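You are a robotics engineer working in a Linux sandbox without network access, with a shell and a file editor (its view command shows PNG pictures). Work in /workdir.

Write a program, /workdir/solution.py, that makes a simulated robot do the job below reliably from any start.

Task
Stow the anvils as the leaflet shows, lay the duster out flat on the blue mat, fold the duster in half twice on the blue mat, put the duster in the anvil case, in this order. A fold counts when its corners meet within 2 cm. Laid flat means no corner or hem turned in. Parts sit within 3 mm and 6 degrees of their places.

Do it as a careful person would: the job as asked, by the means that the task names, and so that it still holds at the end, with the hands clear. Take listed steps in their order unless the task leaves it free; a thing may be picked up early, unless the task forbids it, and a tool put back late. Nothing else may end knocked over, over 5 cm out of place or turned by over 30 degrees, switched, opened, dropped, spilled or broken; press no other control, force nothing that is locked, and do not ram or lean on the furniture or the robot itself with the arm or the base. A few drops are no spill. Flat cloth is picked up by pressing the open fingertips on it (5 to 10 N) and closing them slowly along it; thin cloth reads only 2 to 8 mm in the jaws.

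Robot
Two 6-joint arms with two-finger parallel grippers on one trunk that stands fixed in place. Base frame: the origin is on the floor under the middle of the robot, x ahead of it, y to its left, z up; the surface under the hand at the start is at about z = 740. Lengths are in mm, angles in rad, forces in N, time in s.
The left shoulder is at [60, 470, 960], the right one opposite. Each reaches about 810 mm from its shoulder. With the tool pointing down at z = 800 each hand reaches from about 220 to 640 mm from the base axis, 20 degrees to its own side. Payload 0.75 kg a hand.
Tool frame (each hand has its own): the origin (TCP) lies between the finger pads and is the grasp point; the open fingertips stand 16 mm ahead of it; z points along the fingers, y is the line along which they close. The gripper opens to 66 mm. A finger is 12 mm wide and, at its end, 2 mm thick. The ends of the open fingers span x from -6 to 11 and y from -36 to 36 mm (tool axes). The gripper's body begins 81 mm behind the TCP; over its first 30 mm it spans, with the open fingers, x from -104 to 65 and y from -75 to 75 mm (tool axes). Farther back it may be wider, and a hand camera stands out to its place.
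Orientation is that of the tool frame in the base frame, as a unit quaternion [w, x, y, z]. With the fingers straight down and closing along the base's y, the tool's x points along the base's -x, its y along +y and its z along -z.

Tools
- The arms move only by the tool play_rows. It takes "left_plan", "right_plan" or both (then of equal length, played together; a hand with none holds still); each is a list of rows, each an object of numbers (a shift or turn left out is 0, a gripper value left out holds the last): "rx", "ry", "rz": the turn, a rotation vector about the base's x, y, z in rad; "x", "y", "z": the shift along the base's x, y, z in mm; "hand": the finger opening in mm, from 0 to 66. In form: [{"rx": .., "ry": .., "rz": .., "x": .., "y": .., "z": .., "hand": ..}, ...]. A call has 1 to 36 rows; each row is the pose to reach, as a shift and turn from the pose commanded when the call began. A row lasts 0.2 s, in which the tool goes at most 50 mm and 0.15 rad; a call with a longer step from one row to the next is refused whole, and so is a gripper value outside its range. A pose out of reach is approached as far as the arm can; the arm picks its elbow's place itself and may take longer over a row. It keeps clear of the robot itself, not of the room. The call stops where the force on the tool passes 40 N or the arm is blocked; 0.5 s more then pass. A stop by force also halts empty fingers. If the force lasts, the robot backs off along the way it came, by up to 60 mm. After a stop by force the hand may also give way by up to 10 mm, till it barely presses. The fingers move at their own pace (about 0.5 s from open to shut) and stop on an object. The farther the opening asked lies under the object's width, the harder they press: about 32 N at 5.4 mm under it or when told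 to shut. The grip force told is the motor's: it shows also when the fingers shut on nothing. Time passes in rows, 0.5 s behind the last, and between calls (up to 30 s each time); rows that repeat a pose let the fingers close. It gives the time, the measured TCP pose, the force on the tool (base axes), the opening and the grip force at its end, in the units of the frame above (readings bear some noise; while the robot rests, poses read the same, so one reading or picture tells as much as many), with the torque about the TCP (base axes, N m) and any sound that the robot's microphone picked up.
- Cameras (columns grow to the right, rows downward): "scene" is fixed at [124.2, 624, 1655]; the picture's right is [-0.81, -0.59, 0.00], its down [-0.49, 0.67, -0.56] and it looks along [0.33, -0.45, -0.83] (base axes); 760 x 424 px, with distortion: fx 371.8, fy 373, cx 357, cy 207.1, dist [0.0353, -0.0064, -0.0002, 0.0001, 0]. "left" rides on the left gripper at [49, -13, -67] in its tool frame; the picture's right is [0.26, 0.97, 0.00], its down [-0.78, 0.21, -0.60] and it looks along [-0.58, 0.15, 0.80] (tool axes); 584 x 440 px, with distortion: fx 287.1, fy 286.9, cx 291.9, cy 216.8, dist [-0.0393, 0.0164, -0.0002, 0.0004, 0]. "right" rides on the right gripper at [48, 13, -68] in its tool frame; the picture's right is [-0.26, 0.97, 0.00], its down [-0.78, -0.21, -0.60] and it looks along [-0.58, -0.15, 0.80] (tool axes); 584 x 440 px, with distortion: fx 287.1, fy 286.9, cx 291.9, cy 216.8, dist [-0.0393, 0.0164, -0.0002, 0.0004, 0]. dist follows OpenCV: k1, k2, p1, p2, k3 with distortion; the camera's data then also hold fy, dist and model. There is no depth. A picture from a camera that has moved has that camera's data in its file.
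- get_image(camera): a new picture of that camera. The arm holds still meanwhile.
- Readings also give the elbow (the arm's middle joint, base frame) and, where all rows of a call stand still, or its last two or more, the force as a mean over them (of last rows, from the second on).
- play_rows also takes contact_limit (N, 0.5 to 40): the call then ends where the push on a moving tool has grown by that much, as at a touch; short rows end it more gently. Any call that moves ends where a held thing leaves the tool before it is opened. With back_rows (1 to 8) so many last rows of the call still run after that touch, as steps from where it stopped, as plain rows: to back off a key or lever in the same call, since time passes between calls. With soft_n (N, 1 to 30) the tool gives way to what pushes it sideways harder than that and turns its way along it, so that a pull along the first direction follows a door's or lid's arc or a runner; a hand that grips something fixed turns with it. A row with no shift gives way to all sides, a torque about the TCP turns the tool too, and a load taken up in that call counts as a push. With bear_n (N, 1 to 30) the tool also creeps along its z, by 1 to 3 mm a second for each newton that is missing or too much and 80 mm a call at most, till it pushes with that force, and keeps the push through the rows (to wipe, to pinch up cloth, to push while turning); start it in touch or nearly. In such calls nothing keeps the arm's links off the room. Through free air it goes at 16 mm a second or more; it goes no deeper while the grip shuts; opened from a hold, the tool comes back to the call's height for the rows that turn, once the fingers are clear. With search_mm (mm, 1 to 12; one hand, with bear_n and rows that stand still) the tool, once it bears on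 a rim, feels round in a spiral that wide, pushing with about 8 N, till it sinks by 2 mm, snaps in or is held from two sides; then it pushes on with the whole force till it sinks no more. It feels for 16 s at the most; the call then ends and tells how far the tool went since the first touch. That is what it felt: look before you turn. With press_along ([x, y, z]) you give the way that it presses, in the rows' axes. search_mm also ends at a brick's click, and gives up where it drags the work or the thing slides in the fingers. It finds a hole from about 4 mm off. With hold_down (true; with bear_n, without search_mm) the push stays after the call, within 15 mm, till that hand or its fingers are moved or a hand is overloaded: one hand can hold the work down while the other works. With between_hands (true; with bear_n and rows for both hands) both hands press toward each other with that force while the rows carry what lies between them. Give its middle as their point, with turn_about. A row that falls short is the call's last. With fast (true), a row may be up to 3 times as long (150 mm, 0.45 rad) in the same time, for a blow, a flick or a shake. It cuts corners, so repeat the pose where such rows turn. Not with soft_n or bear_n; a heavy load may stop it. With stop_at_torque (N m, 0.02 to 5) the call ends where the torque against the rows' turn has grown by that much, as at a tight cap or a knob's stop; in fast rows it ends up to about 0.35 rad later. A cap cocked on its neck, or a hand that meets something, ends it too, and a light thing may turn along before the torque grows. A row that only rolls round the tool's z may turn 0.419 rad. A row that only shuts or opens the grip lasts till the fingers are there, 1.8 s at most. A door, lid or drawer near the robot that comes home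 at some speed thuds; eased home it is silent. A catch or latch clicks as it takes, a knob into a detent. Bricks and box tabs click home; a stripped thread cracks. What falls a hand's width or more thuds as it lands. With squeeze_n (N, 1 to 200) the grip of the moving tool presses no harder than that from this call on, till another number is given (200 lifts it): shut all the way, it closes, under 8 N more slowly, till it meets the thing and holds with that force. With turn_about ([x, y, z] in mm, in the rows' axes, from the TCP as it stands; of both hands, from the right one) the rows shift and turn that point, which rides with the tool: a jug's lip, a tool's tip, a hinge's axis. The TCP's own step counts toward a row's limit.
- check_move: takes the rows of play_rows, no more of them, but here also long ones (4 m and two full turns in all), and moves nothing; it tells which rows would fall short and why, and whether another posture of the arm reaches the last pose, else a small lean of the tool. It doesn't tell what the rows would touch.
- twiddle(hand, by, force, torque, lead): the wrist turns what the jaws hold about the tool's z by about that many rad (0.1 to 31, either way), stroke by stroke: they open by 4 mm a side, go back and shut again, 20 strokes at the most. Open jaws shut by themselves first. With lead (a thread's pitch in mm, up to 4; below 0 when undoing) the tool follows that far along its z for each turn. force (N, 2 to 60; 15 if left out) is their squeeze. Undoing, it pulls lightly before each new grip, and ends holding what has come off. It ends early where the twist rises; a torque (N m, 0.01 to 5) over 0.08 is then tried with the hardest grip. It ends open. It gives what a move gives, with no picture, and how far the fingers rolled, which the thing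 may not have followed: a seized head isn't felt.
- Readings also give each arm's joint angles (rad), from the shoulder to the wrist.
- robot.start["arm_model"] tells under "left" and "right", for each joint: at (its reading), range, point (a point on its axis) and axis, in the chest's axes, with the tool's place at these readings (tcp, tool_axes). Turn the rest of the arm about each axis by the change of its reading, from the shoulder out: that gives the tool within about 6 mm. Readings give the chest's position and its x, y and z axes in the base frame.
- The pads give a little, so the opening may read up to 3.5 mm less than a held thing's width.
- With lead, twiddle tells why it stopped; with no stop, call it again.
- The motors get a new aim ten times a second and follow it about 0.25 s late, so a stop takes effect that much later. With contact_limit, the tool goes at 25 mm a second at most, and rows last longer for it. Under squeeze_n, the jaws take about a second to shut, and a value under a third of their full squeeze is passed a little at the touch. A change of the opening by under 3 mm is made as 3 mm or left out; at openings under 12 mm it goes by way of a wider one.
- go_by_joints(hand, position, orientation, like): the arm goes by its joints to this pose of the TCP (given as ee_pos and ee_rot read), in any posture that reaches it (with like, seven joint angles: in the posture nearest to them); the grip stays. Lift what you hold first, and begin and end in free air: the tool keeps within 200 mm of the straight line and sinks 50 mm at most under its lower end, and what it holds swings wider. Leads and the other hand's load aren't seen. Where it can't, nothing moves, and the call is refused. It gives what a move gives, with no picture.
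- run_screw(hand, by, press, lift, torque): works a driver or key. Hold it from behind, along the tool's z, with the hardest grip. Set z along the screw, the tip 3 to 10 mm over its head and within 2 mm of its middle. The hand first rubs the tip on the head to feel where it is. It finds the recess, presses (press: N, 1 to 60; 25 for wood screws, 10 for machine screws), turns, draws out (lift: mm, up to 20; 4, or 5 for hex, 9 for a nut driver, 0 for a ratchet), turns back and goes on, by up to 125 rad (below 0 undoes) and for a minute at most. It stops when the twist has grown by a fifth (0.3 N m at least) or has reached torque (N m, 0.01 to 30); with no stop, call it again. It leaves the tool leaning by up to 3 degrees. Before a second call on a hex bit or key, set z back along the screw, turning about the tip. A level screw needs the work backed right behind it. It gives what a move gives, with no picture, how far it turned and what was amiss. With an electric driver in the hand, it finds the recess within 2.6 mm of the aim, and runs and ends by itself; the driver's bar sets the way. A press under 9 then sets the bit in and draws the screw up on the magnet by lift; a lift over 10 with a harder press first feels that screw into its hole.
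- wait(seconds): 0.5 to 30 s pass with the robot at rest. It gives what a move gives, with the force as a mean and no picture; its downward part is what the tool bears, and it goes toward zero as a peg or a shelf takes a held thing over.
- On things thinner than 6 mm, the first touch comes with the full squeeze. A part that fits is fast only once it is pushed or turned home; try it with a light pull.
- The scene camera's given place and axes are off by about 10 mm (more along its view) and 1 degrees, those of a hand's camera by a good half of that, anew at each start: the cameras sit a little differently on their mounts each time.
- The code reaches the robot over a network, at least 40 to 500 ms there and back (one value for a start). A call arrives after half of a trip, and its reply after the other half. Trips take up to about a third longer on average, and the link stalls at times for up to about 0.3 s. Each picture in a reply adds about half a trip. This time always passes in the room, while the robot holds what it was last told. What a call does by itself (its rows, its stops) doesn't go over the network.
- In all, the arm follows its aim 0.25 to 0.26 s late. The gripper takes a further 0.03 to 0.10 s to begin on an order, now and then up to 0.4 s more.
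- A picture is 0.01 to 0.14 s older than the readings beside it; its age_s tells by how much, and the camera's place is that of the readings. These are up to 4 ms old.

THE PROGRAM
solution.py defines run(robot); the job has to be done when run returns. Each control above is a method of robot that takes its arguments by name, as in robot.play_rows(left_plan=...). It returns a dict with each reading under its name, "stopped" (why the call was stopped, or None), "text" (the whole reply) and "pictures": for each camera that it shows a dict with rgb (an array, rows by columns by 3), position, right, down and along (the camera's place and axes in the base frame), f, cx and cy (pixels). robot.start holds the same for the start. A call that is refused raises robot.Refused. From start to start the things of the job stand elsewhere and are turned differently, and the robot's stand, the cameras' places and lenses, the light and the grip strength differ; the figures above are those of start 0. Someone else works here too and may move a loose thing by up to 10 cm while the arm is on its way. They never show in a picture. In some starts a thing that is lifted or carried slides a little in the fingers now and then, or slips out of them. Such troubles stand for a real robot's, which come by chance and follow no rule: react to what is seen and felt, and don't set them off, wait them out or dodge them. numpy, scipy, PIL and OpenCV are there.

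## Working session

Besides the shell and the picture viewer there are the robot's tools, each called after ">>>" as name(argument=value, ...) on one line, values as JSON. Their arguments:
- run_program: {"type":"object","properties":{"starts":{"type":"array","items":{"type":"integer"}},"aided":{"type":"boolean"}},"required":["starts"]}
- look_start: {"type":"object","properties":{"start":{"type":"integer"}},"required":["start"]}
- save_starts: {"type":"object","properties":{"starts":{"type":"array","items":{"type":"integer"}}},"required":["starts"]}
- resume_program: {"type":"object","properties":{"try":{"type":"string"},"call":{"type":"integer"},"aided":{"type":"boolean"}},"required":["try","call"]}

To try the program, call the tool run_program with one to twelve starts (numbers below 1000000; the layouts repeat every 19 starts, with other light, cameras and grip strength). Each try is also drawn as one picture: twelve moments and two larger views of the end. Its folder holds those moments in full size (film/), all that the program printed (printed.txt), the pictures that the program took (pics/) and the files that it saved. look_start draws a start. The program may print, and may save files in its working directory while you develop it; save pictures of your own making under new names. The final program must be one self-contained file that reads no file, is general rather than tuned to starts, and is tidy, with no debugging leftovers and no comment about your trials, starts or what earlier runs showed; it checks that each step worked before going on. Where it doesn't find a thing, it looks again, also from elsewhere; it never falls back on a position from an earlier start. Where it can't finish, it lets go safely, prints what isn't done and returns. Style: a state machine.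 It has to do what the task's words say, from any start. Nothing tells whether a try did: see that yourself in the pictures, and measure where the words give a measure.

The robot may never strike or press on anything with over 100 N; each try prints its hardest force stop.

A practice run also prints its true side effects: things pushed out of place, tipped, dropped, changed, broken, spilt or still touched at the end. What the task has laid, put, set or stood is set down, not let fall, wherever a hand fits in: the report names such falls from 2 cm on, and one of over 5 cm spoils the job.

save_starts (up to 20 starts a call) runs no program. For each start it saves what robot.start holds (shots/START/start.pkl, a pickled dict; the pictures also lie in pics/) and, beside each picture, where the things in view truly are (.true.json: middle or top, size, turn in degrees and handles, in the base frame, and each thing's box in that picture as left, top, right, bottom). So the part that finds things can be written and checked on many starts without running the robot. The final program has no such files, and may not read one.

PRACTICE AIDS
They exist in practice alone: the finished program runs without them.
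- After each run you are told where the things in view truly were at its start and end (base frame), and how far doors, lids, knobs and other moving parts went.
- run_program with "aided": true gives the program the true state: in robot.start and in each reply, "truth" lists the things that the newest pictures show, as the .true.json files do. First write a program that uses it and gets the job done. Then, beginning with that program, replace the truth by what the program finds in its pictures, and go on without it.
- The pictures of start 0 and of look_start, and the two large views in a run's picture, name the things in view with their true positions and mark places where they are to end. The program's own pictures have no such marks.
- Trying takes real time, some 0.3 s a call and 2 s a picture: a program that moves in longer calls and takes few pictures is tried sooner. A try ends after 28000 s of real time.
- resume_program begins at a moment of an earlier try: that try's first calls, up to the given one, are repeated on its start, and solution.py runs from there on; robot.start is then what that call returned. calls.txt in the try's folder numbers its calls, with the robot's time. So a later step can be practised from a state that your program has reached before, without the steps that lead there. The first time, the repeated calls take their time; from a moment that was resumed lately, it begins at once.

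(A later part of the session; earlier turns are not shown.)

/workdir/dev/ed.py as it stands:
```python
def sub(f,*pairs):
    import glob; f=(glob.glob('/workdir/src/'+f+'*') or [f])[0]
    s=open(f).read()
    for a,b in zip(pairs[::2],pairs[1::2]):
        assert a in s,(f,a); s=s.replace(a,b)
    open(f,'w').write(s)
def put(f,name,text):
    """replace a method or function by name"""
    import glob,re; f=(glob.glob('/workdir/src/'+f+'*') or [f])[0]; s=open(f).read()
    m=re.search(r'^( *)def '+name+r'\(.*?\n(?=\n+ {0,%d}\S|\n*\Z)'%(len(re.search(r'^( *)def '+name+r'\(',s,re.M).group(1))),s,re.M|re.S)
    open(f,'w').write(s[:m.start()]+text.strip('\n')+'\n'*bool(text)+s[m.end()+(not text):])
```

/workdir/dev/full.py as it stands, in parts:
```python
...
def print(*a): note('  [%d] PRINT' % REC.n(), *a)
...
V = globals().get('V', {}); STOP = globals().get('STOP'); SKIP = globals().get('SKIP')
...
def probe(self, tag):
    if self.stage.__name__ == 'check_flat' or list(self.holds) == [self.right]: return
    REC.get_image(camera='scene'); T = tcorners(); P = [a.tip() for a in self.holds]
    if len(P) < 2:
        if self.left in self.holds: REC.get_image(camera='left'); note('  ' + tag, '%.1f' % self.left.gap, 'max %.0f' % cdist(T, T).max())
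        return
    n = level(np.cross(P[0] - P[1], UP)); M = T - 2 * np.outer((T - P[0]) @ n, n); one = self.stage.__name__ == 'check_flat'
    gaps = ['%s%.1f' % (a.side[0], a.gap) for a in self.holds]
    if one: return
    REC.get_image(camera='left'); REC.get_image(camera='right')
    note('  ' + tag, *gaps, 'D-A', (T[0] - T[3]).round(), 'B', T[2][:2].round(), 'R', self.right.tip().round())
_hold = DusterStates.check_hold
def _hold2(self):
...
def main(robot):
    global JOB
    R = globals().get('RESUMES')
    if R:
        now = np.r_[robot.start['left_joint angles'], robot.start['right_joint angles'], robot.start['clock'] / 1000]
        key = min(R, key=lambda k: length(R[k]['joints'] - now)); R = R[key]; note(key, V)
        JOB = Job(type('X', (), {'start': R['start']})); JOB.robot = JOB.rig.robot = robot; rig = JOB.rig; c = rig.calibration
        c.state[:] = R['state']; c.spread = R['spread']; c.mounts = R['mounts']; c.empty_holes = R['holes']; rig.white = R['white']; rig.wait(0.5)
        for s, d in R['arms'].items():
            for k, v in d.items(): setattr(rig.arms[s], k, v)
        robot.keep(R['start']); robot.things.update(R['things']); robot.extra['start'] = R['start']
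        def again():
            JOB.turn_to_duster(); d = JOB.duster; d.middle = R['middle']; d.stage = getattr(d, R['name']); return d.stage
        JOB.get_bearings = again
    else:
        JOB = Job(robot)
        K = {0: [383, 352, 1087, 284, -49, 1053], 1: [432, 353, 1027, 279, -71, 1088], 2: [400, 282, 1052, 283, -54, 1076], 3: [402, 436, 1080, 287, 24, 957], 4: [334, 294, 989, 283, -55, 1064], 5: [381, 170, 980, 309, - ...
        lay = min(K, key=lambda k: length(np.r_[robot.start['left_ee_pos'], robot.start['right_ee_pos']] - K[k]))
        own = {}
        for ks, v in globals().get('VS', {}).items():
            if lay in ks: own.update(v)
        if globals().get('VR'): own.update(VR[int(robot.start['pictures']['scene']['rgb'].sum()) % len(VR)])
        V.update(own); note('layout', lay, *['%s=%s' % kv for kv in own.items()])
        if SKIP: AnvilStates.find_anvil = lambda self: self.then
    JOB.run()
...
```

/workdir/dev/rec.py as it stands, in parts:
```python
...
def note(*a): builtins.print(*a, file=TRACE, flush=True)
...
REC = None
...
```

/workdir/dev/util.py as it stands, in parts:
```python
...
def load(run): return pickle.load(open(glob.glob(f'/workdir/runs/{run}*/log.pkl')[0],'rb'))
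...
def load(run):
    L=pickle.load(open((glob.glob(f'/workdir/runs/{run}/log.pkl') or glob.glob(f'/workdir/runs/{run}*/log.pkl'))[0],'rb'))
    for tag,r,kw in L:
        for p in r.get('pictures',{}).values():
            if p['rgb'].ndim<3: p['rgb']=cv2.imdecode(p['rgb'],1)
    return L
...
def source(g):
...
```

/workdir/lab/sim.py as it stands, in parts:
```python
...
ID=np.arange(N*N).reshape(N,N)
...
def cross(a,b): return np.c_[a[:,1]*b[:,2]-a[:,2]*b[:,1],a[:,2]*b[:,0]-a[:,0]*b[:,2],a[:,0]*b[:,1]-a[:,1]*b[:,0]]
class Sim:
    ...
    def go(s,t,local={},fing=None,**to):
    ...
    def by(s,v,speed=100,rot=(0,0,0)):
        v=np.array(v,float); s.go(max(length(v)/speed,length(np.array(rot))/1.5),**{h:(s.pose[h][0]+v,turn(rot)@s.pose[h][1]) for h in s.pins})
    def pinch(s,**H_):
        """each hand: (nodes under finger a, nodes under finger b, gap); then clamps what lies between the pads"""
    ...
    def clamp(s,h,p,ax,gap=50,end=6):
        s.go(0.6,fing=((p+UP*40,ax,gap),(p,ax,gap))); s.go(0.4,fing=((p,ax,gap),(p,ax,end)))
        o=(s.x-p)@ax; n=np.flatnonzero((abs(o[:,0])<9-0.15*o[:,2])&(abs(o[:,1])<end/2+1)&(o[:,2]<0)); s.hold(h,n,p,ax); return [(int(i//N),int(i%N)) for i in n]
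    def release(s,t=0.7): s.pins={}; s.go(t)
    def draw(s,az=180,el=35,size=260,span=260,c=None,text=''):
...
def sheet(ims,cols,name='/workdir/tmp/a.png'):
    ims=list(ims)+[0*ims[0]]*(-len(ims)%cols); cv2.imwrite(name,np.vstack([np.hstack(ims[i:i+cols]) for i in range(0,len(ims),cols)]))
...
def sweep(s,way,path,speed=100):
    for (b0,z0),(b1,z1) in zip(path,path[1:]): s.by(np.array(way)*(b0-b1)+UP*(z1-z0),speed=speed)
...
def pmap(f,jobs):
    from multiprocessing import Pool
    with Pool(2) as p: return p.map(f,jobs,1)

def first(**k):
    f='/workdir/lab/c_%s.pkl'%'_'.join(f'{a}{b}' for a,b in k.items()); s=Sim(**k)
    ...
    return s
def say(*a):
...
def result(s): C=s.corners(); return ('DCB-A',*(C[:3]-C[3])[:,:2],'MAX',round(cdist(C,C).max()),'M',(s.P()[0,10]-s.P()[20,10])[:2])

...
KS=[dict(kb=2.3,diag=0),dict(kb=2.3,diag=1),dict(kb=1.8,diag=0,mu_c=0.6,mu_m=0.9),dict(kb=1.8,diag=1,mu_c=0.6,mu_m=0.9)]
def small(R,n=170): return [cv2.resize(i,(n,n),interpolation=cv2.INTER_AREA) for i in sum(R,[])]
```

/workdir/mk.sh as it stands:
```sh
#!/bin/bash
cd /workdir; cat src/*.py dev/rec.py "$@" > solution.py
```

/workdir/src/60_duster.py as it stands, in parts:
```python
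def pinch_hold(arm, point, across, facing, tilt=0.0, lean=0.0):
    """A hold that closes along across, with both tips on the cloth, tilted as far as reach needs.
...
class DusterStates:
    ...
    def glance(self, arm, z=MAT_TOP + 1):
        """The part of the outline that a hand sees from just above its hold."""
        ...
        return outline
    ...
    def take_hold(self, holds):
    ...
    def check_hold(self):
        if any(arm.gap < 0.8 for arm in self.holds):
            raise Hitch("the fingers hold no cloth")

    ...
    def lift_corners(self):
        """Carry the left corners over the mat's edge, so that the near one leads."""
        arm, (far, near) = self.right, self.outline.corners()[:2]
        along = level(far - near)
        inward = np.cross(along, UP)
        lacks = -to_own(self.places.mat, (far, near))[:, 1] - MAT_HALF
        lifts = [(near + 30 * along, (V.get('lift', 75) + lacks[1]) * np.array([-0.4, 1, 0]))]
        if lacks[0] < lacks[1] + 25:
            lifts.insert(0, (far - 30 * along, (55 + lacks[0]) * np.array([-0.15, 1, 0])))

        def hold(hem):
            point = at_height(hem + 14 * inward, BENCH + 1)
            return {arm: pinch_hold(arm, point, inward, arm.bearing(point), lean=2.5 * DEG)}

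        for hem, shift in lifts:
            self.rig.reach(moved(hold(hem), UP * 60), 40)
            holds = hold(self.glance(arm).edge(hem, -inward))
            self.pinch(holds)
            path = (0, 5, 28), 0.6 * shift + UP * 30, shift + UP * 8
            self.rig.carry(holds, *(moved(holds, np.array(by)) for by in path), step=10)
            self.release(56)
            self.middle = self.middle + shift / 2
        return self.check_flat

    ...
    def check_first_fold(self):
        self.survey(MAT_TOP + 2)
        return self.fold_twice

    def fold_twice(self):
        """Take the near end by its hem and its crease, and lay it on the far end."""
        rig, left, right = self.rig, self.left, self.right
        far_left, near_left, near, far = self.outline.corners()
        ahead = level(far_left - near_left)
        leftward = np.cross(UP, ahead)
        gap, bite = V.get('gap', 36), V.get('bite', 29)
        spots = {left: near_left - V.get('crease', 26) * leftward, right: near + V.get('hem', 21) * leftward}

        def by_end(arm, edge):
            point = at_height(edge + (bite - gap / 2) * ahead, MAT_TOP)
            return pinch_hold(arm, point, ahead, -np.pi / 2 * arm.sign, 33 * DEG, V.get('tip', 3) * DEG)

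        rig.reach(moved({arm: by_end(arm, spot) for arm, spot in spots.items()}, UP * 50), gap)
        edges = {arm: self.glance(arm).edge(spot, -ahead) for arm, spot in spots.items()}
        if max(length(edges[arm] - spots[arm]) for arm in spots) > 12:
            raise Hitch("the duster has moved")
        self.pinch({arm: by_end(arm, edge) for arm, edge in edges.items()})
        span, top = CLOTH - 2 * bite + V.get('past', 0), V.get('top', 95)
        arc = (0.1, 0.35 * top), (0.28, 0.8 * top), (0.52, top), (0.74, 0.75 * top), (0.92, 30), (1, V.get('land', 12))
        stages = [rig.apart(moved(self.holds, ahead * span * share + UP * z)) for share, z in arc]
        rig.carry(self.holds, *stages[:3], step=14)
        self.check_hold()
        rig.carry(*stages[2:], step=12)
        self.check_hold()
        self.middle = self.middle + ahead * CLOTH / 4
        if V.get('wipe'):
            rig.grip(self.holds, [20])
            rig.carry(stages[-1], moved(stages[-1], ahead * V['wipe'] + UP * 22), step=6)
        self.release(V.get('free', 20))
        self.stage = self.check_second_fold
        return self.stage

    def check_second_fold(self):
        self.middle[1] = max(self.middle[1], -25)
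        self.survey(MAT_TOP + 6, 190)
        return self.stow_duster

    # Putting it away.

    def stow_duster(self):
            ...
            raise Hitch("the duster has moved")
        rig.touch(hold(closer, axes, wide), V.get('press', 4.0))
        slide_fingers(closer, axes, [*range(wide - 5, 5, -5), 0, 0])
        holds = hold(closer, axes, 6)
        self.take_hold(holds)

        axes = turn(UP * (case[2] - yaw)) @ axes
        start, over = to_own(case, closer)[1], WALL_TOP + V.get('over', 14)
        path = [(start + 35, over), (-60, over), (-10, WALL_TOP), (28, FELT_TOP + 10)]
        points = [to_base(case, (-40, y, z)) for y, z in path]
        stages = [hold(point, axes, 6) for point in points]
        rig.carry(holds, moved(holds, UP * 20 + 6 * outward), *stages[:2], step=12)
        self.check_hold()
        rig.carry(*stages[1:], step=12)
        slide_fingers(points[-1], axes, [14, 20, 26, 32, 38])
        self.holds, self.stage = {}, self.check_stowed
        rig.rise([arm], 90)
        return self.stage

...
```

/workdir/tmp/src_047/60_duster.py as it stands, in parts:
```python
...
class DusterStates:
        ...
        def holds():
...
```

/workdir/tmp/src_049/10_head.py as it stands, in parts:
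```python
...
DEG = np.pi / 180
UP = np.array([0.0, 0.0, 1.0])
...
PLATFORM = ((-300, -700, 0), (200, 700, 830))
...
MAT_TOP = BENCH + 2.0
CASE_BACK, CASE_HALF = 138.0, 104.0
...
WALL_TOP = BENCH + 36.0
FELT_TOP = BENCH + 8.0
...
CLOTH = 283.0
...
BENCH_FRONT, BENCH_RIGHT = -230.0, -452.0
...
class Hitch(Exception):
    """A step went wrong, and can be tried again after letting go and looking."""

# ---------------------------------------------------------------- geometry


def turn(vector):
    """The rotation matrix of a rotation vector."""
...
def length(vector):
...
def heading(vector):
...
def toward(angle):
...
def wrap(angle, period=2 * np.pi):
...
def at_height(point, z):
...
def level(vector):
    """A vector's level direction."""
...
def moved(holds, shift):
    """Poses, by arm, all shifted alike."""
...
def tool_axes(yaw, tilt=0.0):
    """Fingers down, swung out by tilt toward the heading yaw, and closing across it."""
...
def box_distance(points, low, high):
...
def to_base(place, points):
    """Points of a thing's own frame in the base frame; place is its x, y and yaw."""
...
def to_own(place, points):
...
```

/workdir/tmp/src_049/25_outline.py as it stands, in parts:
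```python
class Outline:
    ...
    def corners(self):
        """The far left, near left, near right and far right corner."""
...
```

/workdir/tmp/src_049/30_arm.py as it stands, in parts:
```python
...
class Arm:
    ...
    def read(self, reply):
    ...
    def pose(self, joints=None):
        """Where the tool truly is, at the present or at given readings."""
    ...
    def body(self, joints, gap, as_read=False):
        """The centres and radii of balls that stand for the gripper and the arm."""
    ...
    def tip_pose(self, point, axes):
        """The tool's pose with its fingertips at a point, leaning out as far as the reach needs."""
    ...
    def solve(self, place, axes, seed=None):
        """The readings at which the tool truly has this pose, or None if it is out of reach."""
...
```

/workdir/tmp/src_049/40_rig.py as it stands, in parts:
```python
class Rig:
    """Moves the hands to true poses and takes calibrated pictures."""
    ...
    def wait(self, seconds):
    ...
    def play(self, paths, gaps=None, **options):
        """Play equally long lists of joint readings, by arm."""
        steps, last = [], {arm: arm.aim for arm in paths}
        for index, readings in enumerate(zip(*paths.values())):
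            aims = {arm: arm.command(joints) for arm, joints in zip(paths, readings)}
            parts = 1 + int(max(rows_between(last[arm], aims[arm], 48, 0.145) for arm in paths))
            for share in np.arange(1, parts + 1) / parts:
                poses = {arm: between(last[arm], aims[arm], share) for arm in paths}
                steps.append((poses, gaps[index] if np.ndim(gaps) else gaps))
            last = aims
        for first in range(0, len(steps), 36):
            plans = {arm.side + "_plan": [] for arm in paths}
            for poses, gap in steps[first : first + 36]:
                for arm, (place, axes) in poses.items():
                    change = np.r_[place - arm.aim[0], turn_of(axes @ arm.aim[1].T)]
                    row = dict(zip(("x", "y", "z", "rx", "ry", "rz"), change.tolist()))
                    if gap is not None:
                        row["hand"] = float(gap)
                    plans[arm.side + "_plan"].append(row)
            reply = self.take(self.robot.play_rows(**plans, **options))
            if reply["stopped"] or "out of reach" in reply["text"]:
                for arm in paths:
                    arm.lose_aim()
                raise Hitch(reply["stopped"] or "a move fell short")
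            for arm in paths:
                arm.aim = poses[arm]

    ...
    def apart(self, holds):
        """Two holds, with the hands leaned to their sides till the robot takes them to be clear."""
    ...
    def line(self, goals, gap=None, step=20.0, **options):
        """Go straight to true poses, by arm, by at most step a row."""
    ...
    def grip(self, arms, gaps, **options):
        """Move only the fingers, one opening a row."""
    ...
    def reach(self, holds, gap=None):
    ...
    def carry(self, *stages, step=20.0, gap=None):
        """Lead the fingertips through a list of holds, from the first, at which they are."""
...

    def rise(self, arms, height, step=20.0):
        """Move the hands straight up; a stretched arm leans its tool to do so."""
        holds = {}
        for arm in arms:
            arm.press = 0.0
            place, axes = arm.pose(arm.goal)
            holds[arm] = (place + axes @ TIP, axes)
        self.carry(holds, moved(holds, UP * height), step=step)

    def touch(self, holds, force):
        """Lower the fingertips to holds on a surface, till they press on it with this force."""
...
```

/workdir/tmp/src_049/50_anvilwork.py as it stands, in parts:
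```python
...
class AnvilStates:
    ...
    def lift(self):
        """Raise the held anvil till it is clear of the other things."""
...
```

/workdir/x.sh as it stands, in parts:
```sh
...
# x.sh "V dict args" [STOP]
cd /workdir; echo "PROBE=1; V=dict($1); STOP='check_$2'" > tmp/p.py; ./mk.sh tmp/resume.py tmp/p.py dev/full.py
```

View /workdir/tmp/a.png

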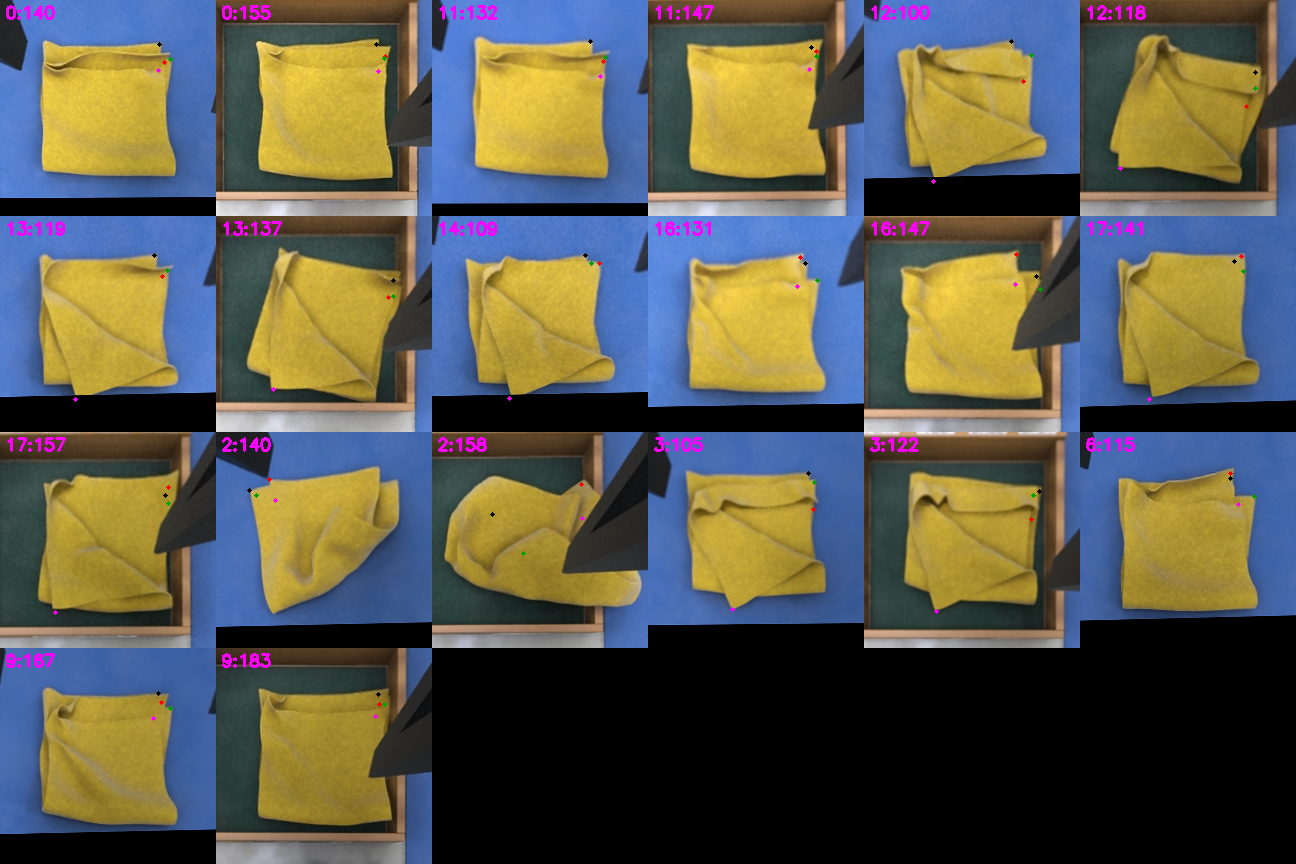

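```bash
cd /workdir && cp -r src tmp/src_050 && cp tmp/src_049/* src/ && cd lab && cat > t10.py <<'E'
from sim import *
def f(a):
    (mode,rot),k=a; h,r,gap=42,32,42; s=first(**KS[k%4]); ims=[]; dx=(1,2,0,1,-2,-1,3,-2)[k]
    s.pinch(r=(ID[9,[0,20]],ID[11,[0,20]],4.2)); yc=s.P()[10,:,1].max(); p0=s.pose['r']; s.by((0,h*h/280,h),60); s.go(0.3)
    n=s.clamp('l',np.array([p0[0][0]+dx,yc-r,5]),tool_axes(-np.pi/2,38*DEG),gap); pl=s.pose['l']; s.mu_c,s.mu_m=0.2,0.9
    s.go(0.6,l=(pl[0]+(0,0,h+10),tool_axes(-np.pi/2,(38-rot)*DEG)),r=(p0[0]+UP*(h+10),p0[1]))
    s.by((0,0,130-h),130); s.go(0.5); ims.append(s.draw(180,-80,text=a)); x0=s.pose['r'][0][0]
    if mode=='edge':
        e=x0+28; s.floor=lambda x:np.where(x[:,0]>e+20,0,-300.)*1.0-300*(x[:,2]<-5); s.boxes=[(np.array([e,-500,-40]),np.array([e+30,500,0]))]
        for v in((0,0,-95),(60,0,-20),(130,0,-5),(30,0,-12)): s.by(v,80); ims+=[s.draw(100,20)]*(v[0]==60)
    else: sweep(s,(1 if mode=='+x' else -1,0,0),S2); ims.append(s.draw(100,20))
    s.release(); ims+=[s.draw(180,-89),s.draw(180,89)]; say(a,sum(j<10 for i,j in n),sum(j>10 for i,j in n),*result(s)); return ims
P=[('edge',0),('+x',0),('-x',0)]
R=pmap(f,[(p,k) for p in P for k in range(6)]); sheet(small(R[:6],150),8)
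E
time python t10.py | sort
```

```text
(('+x', 0), 0) 1 2 DCB-A [3 -2] [-1 10] [-1 12] MAX 14 M [-11 -16]
(('+x', 0), 1) 2 2 DCB-A [3 0] [-0 17] [1 17] MAX 17 M [-18 -20]
(('+x', 0), 2) 1 1 DCB-A [1 1] [-2 3] [-1 3] MAX 5 M [0 -4]
(('+x', 0), 3) 1 1 DCB-A [2 2] [0 1] [0 1] MAX 4 M [0 -4]
(('+x', 0), 4) 1 2 DCB-A [4 -3] [-4 12] [-4 15] MAX 20 M [-12 -21]
(('+x', 0), 5) 2 2 DCB-A [3 0] [-1 17] [0 16] MAX 17 M [-17 -20]
(('-x', 0), 0) 1 2 DCB-A [2 0] [-1 1] [1 1] MAX 5 M [2 5]
(('-x', 0), 1) 2 2 DCB-A [-6 -5] [1 -19] [-0 -22] MAX 22 M [-22 18]
(('-x', 0), 2) 1 1 DCB-A [1 1] [-7 -5] [-1 -3] MAX 11 M [-1 10]
(('-x', 0), 3) 1 1 DCB-A [-1 -0] [-6 -3] [-1 -2] MAX 7 M [0 7]
(('-x', 0), 4) 1 2 DCB-A [2 0] [-6 -4] [-0 -2] MAX 10 M [0 10]
(('-x', 0), 5) 2 2 DCB-A [-6 -6] [1 -17] [-1 -21] MAX 21 M [-22 16]
(('edge', 0), 0) 1 2 DCB-A [-1 1] [10 12] [2 24] MAX 24 M [-27 -19]
(('edge', 0), 1) 2 2 DCB-A [6 -2] [-2 2] [-0 -0] MAX 9 M [1 -7]
(('edge', 0), 2) 1 1 DCB-A [2 1] [0 1] [-1 2] MAX 5 M [0 -4]
(('edge', 0), 3) 1 1 DCB-A [3 0] [1 -1] [1 -2] MAX 5 M [2 -2]
(('edge', 0), 4) 1 2 DCB-A [-1 0] [0 1] [-0 3] MAX 4 M [-2 -5]
(('edge', 0), 5) 2 2 DCB-A [5 -1] [1 0] [1 -1] MAX 6 M [0 -5]
real	2m3.312s
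user	3m51.117s
sys	0m2.952s
```

View /workdir/tmp/a.png

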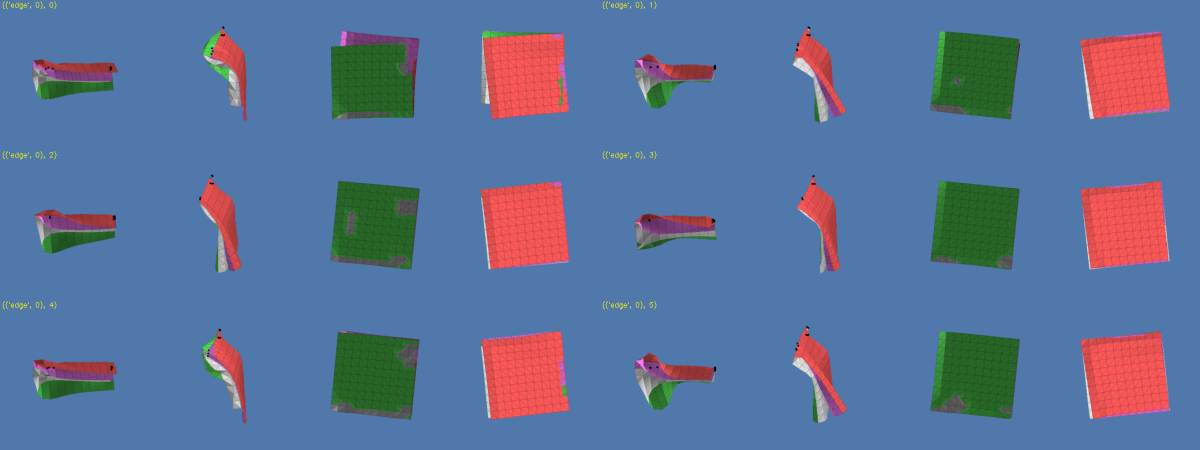

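```bash
cd /workdir && cat > /tmp/k.py <<'E'
import sys; sys.path.insert(0,'/workdir/dev')
from util import *
source(globals()); V={}
L=load('049_start0'); rig=Rig(type('X',(),{'start':L[0][1]})); l,r=rig.arms.values()
for yc in(50,-35):
 for lean in (0,-15,15):
  h={a:(np.array([0,y,742.]),turn([0,lean*DEG,0])@tool_axes(-np.pi/2*a.sign,t*DEG)) for a,y,t in((l,yc+48,33),(r,yc-48,28))}
  for dx,z in((222,145),(222,55),(280,22)):
    g=moved(h,np.array([dx,0,z])); q={a:a.solve(*a.tip_pose(*g[a])) for a in g}; print(yc,lean,dx,z,*[(round(min(box_distance(a.body(q[a],4)[0],*PLATFORM)-a.body(q[a],4)[1])),q[a]) if q[a] is not None else None for a in q])
print(l.limits.T)
sheet([L[0][1]['pictures']['scene']['rgb'],[x for t,x,k in L if 'right' in x.get('pictures',{})][1]['pictures']['right']['rgb']],'/workdir/tmp/a.png',2)
E
python /tmp/k.py | sed 's/array//g; s/ \+/ /g'
```

```text
50 0 222 145 (63, ([ 1. , 0. , 2.2, 0.7, 0.5, -1.1])) (63, ([ 1.2, 0.3, 1.8, 0.3, 0.6, -0.6]))
50 0 222 55 (0, ([ 1. , 0.3, 2.3, 1.3, 0.3, -1.8])) (3, ([ 1.2, 0.5, 1.9, 0.5, 0.4, -0.8]))
50 0 280 22 (26, ([ 0.9, 0.4, 2.1, 1.3, 0.4, -1.9])) (26, ([ 1. , 0.6, 1.7, 0.6, 0.4, -1. ]))
50 -15 222 145 (62, ([ 1.2, -0. , 2.3, 0.1, 0.2, -0.6])) (62, ([ 1.3, 0.3, 1.9, -0.2, 0.5, -0.2]))
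50 -15 222 55 (0, ([ 1.2, 0.2, 2.4, -0.2, -0.1, -0.3])) (0, ([ 1.3, 0.5, 1.9, -0.4, 0.2, -0. ]))
50 -15 280 22 None (7, ([ 1.1, 0.6, 1.8, -0.1, 0.2, -0.4]))
50 15 222 145 (63, ([ 0.9, 0.1, 2.1, 0.8, 0.8, -1.2])) (63, ([ 1.1, 0.4, 1.7, 0.6, 0.8, -0.8]))
50 15 222 55 (7, ([ 0.9, 0.4, 2.2, 1.1, 0.6, -1.6])) (13, ([ 1.1, 0.5, 1.8, 0.8, 0.7, -1. ]))
50 15 280 22 (45, ([ 0.8, 0.5, 2. , 1.1, 0.7, -1.6])) (48, ([ 0.9, 0.7, 1.6, 0.8, 0.7, -1.1]))
-35 0 222 145 (63, ([ 1.1, 0.2, 1.9, 0.5, 0.5, -0.8])) (63, ([ 1.1, 0.1, 2.1, 0.4, 0.6, -0.8]))
-35 0 222 55 (0, ([ 1.1, 0.4, 2. , 0.9, 0.3, -1.2])) (3, ([ 1.1, 0.3, 2.2, 0.8, 0.3, -1.2]))
-35 0 280 22 (26, ([ 1. , 0.6, 1.9, 1. , 0.4, -1.5])) (26, ([ 0.9, 0.5, 2.1, 0.9, 0.4, -1.5]))
-35 -15 222 145 (62, ([ 1.2, 0.2, 2. , -0.1, 0.3, -0.3])) (62, ([ 1.2, 0. , 2.2, -0.1, 0.4, -0.3]))
-35 -15 222 55 (0, ([ 1.2, 0.4, 2.1, -0.6, 0.1, 0.2])) (0, ([ 1.2, 0.3, 2.3, -0.6, 0.1, 0.2]))
-35 -15 280 22 (7, ([ 1.1, 0.5, 2. , 1.4, 0.1, -1.9])) (7, ([ 1. , 0.4, 2.2, 1.5, 0. , -2.1]))
-35 15 222 145 (63, ([ 1. , 0.3, 1.8, 0.8, 0.8, -1. ])) (63, ([ 0.9, 0.2, 2. , 0.7, 0.8, -1. ]))
-35 15 222 55 (7, ([ 1. , 0.5, 1.9, 1. , 0.6, -1.3])) (13, ([ 0.9, 0.4, 2.1, 0.9, 0.6, -1.3]))
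-35 15 280 22 (45, ([ 0.9, 0.7, 1.7, 1. , 0.7, -1.4])) (48, ([ 0.8, 0.5, 1.9, 0.9, 0.7, -1.4]))
[[-3.1 -1.8 0. -3.1 -1.8 -3.1]
 [ 3.1 1.2 3.1 3.1 2.2 3.1]]
```

View /workdir/tmp/a.png

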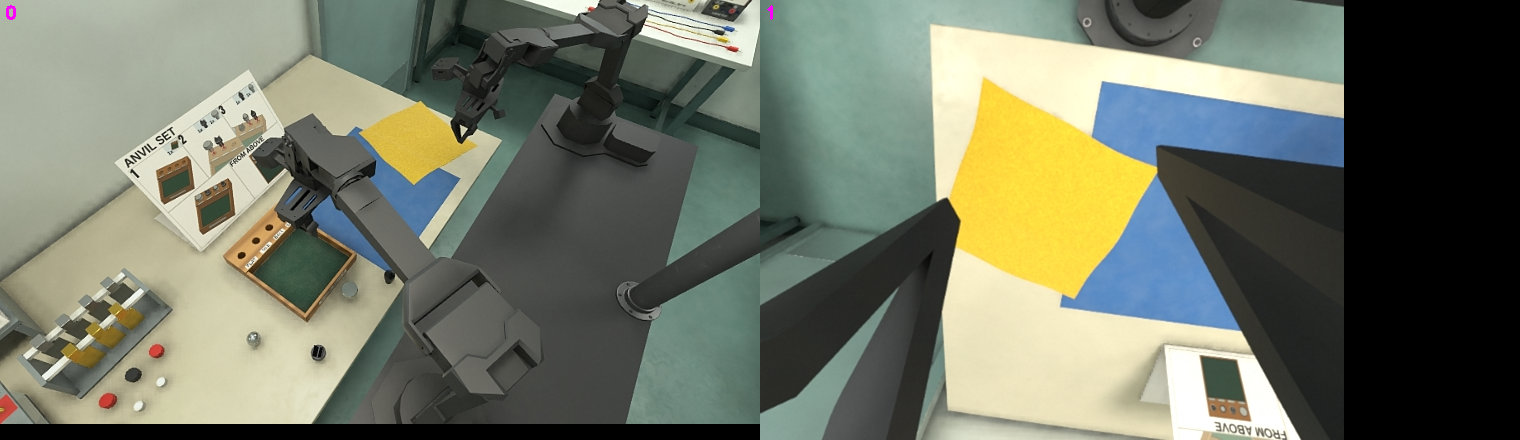

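```bash
cd /workdir && python - <<'E'
import sys; sys.path.insert(0,'dev')
from ed import *
sub('10','''

# ---------------------------------------------------------------- geometry''','''

class Slip(Hitch):
    """A held thing has left the fingers."""


# ---------------------------------------------------------------- geometry''')
sub('40','''                raise Hitch(reply["stopped"] or "a move fell short")''','''                reason = reply["stopped"] or "a move fell short"
                raise Slip(reason) if "left the tool" in reason else Hitch(reason)''')
put('60','pinch','''
    def pinch(self, holds, lift):
        """Press the open fingertips on the cloth, shut and lift them; harder where they get nothing."""
        rig, gap = self.rig, max(arm.gap for arm in holds)
        self.holds = empty = holds
        for force in (5.0, 7.5, 10.0):
            with suppress(Slip):
                rig.touch(empty, force)
                rig.grip(empty, [0, 0])
                if not self.empty_holds():
                    rig.lift(moved(holds, lift))
            empty = self.empty_holds()
            if not empty:
                return moved(holds, lift)
            rig.grip(empty, [gap])
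        raise Hitch("the fingers get no hold on the duster")

    def empty_holds(self):
        return {arm: hold for arm, hold in self.holds.items() if arm.gap < 0.8}
''')
sub('40','''    def rise(self, arms''','''    def lift(self, holds, step=10.0):
        """Stop pressing, and go straight to holds."""
        for arm in holds:
            arm.press = 0.0
        self.line({arm: arm.tip_pose(*hold) for arm, hold in holds.items()}, step=step)

    def rise(self, arms''')
put('60','drape','''
    def drape(self, start, end, way, sweep):
        """Lift the held line till both halves hang, and sweep it along a way down to a point.

        Each stage of the sweep is how far back, how high and how far trailing the fingers are.
        """
        first, second = (point for point, _ in start.values())
        swing = turn(UP * wrap(heading(way) + np.pi / 2 - heading(first - second), np.pi))

        def stage(back, height, trail):
            middle = at_height(end, MAT_TOP + height) - way * back
            lean = turn(np.cross(UP, way) * trail * DEG)
            return self.rig.apart({
                arm: (middle + swing @ (point - (first + second) / 2), lean @ swing @ axes)
                for arm, (point, axes) in start.items()
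            })  # fmt: skip

        stages = [stage(*each) for each in sweep]
        self.rig.carry(start, self.rig.apart(moved(start, UP * (MAT_TOP + 140 - first[2]))), stages[0])
        self.rig.wait(1.0)
        self.check_hold()
        self.rig.carry(*stages, step=12)
        self.middle = at_height(end - way * CLOTH / 4, MAT_TOP)
        self.release()
''')
put('60','fold_twice','''
    def fold_twice(self):
        """Raise both layers to a ridge by the hem; the other hand takes the ridge by the crease."""
        rig, left, right = self.rig, self.left, self.right
        far_left, near_left, near, far = self.outline.corners()
        middle, across = at_height((near + far) / 2, MAT_TOP), level(far_left - near_left)
        middle = middle + V.get('shift', 0) * across
        along = np.cross(across, UP)
        hem, crease = self.outline.edge(middle, along), self.outline.edge(middle, -along)
        tilts = np.array(V.get('tilts', (28, 33, 33))) * DEG

        def by_hem(edge):
            return {right: pinch_hold(right, edge - V.get('hem', 9) * along, across, np.pi / 2, tilts[0])}

        def by_ridge(inset, tilt):
            return {left: pinch_hold(left, crease + inset * along + UP * V.get('hover', 4), across, -np.pi / 2, tilt)}

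        inset, gap, height = V.get('crease', 34), V.get('gap', 42), V.get('tent', 42)
        rig.reach(moved(by_hem(hem) | by_ridge(inset, tilts[1]), UP * 45), 38)
        closer = self.glance(right).edge(hem, along)
        if length(closer - hem) > 10:
            raise Hitch("the duster has moved")
        self.pinch(by_hem(closer), UP * height - along * height**2 / 280)
        for inset in (inset, inset + 6):
            rig.grip([left], [gap])
            rig.lift(by_ridge(inset, tilts[1]))
            rig.grip([left], [0, 0])
            if left.gap > 2.2:
                break
            gap += 8
        self.take_hold(by_hem(closer) | by_ridge(inset, tilts[2]))
        level_holds = moved(self.holds, UP * (height + 10))
        rig.lift(level_holds)
        wall = to_base(self.places.case, (-85, -CASE_HALF, 0))
        end = np.array([V.get('end', 505), min(np.clip((hem + crease)[1] / 2, -10, 50), wall[1] - 130), 0])
        edge = to_own(self.places.mat, end)[0] - BENCH_FRONT
        sweep = (edge + 30, 150, 15), (edge + 30, 90, 15), (edge + 5, 55, 15), (edge - 30, 26, 15), (25, 18, 15), (0, V.get('land', 9), 12)
        self.drape(level_holds, end, toward(self.places.mat[2]), sweep)
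        self.stage = self.check_second_fold
        return self.stage
''')
sub('60','''            self.pinch(holds)
            path = (0, 5, 28), 0.6 * shift + UP * 30, shift + UP * 8
            self.rig.carry(holds, *(moved(holds, np.array(by)) for by in path), step=10)''','''            lifted = self.pinch(holds, np.array([0, 5, 28]))
            path = 0.6 * shift + UP * 30, shift + UP * 8
            self.rig.carry(lifted, *(moved(holds, by) for by in path), step=10)''',
'''        self.pinch(holds)
        self.drape(np.array([self.goal[0], 95 if self.goal[1] > 0 else -45, 0]), toward(np.pi / 2), ((165, 146), (135, 116), (85, 72), (35, 30), (0, 9)))''',
'''        end = np.array([self.goal[0], 95 if self.goal[1] > 0 else -45, 0])
        sweep = (165, 146, 0), (135, 116, 0), (85, 72, 0), (35, 30, 0), (0, 9, 0)
        self.drape(self.pinch(holds, UP * 40), end, toward(np.pi / 2), sweep)''',
"(-10, WALL_TOP), (28, FELT_TOP + 10)","(-5, WALL_TOP), (76 - deep, FELT_TOP + 10)","[14, 20, 26, 32, 38]","[14, 20, 26, 32]",
"        if any(arm.gap < 0.8 for arm in self.holds):","        if self.empty_holds():")
s=open('dev/full.py').read()
a=s.index("    REC.get_image(camera='left'); REC.get_image(camera='right')\n    note('  ' + tag"); b=s.index("_hold = Duster")
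s=s[:a]+"""    if tag == 'hangs': REC.get_image(camera='left'); REC.get_image(camera='right')
    if tag == 'pinched': self.g0 = gaps
    else: note('  hangs', *self.g0, '>', *gaps, *((T[i] - T[j]).round() for i, j in ((3, 2), (0, 1))))
"""+s[b:]
s=s.replace("""lay = min(K, key=lambda k: length(np.r_[robot.start['left_ee_pos'], robot.start['right_ee_pos']] - K[k]))""","""lay = min(K, key=lambda k: length(np.array(REC.things['duster']['centre'][:2]) - K[k])) if 'duster' in REC.things else -1""")
import re,pickle,glob,json
K={}
for n in range(19):
    for f in glob.glob(f'shots/{n}/pics/*.true.json')+glob.glob(f'shots/{n}/*.true.json'):
        J=json.load(open(f)); J=J if isinstance(J,list) else J.get('things') or J.get('truth')
        for t in J:
            if t['name']=='duster': K[n]=[round(v) for v in t['centre'][:2]]
print(K)
s=re.sub(r"        K = \{0: .*\n","        K = %r\n"%K,s)
open('dev/full.py','w').write(s)
E
ls shots | tr '\n' ' '; python - <<'E'
import json,glob
for n in (3,22,5,24,14,33):
    for f in glob.glob(f'/workdir/shots/{n}/pics/*scene*.true.json'):
        J=json.load(open(f)); J=J if isinstance(J,list) else J.get('things') or J.get('truth')
        print(n,[t['own_corners'] for t in J if t['name']=='duster'])
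E
```

```text
{0: [484, -240], 1: [490, -375], 2: [557, -354], 3: [546, -207], 4: [493, -366], 5: [427, -396], 6: [524, -404], 7: [468, -336], 8: [537, -457], 9: [445, -344], 10: [520, -275], 11: [440, -310], 12: [481, -409], 13: [540, -427], 14: [553, -424], 15: [437, -294], 16: [484, -308], 17: [494, -379], 18: [464, -344]}
0 1 10 11 12 13 14 15 16 17 18 19 2 20 21 22 23 24 25 26 27 28 29 3 30 31 32 33 34 35 36 37 38 4 5 6 7 8 9 3 [[[472.0, -396.0, 723.0], [729.0, -286.0, 742.0], [618.0, -25.0, 743.0], [361.0, -139.0, 741.0]]]
22 [[[472.0, -396.0, 723.0], [729.0, -286.0, 742.0], [618.0, -25.0, 743.0], [361.0, -139.0, 741.0]]]
5 [[[284.0, -545.0, 741.0], [565.0, -539.0, 742.0], [565.0, -256.0, 743.0], [284.0, -261.0, 743.0]]]
24 [[[284.0, -545.0, 741.0], [565.0, -540.0, 742.0], [565.0, -256.0, 743.0], [284.0, -261.0, 743.0]]]
14 [[[365.0, -511.0, 741.0], [629.0, -587.0, 703.0], [732.0, -344.0, 741.0], [468.0, -247.0, 743.0]]]
33 [[[365.0, -511.0, 741.0], [629.0, -587.0, 703.0], [732.0, -344.0, 741.0], [468.0, -247.0, 743.0]]]
```

```bash
cd /workdir && cat > tmp/p.py <<'E'
SKIP=1; PROBE=1; V=dict()
VR=[dict(deep=38),dict(tilts=(38,41,22),deep=46,wide=58)]
E
./mk.sh tmp/p.py dev/full.py; python -m pyflakes solution.py 2>/dev/null | head; python -c "import ast;ast.parse(open('solution.py').read())"
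```

```text
(no output)
```

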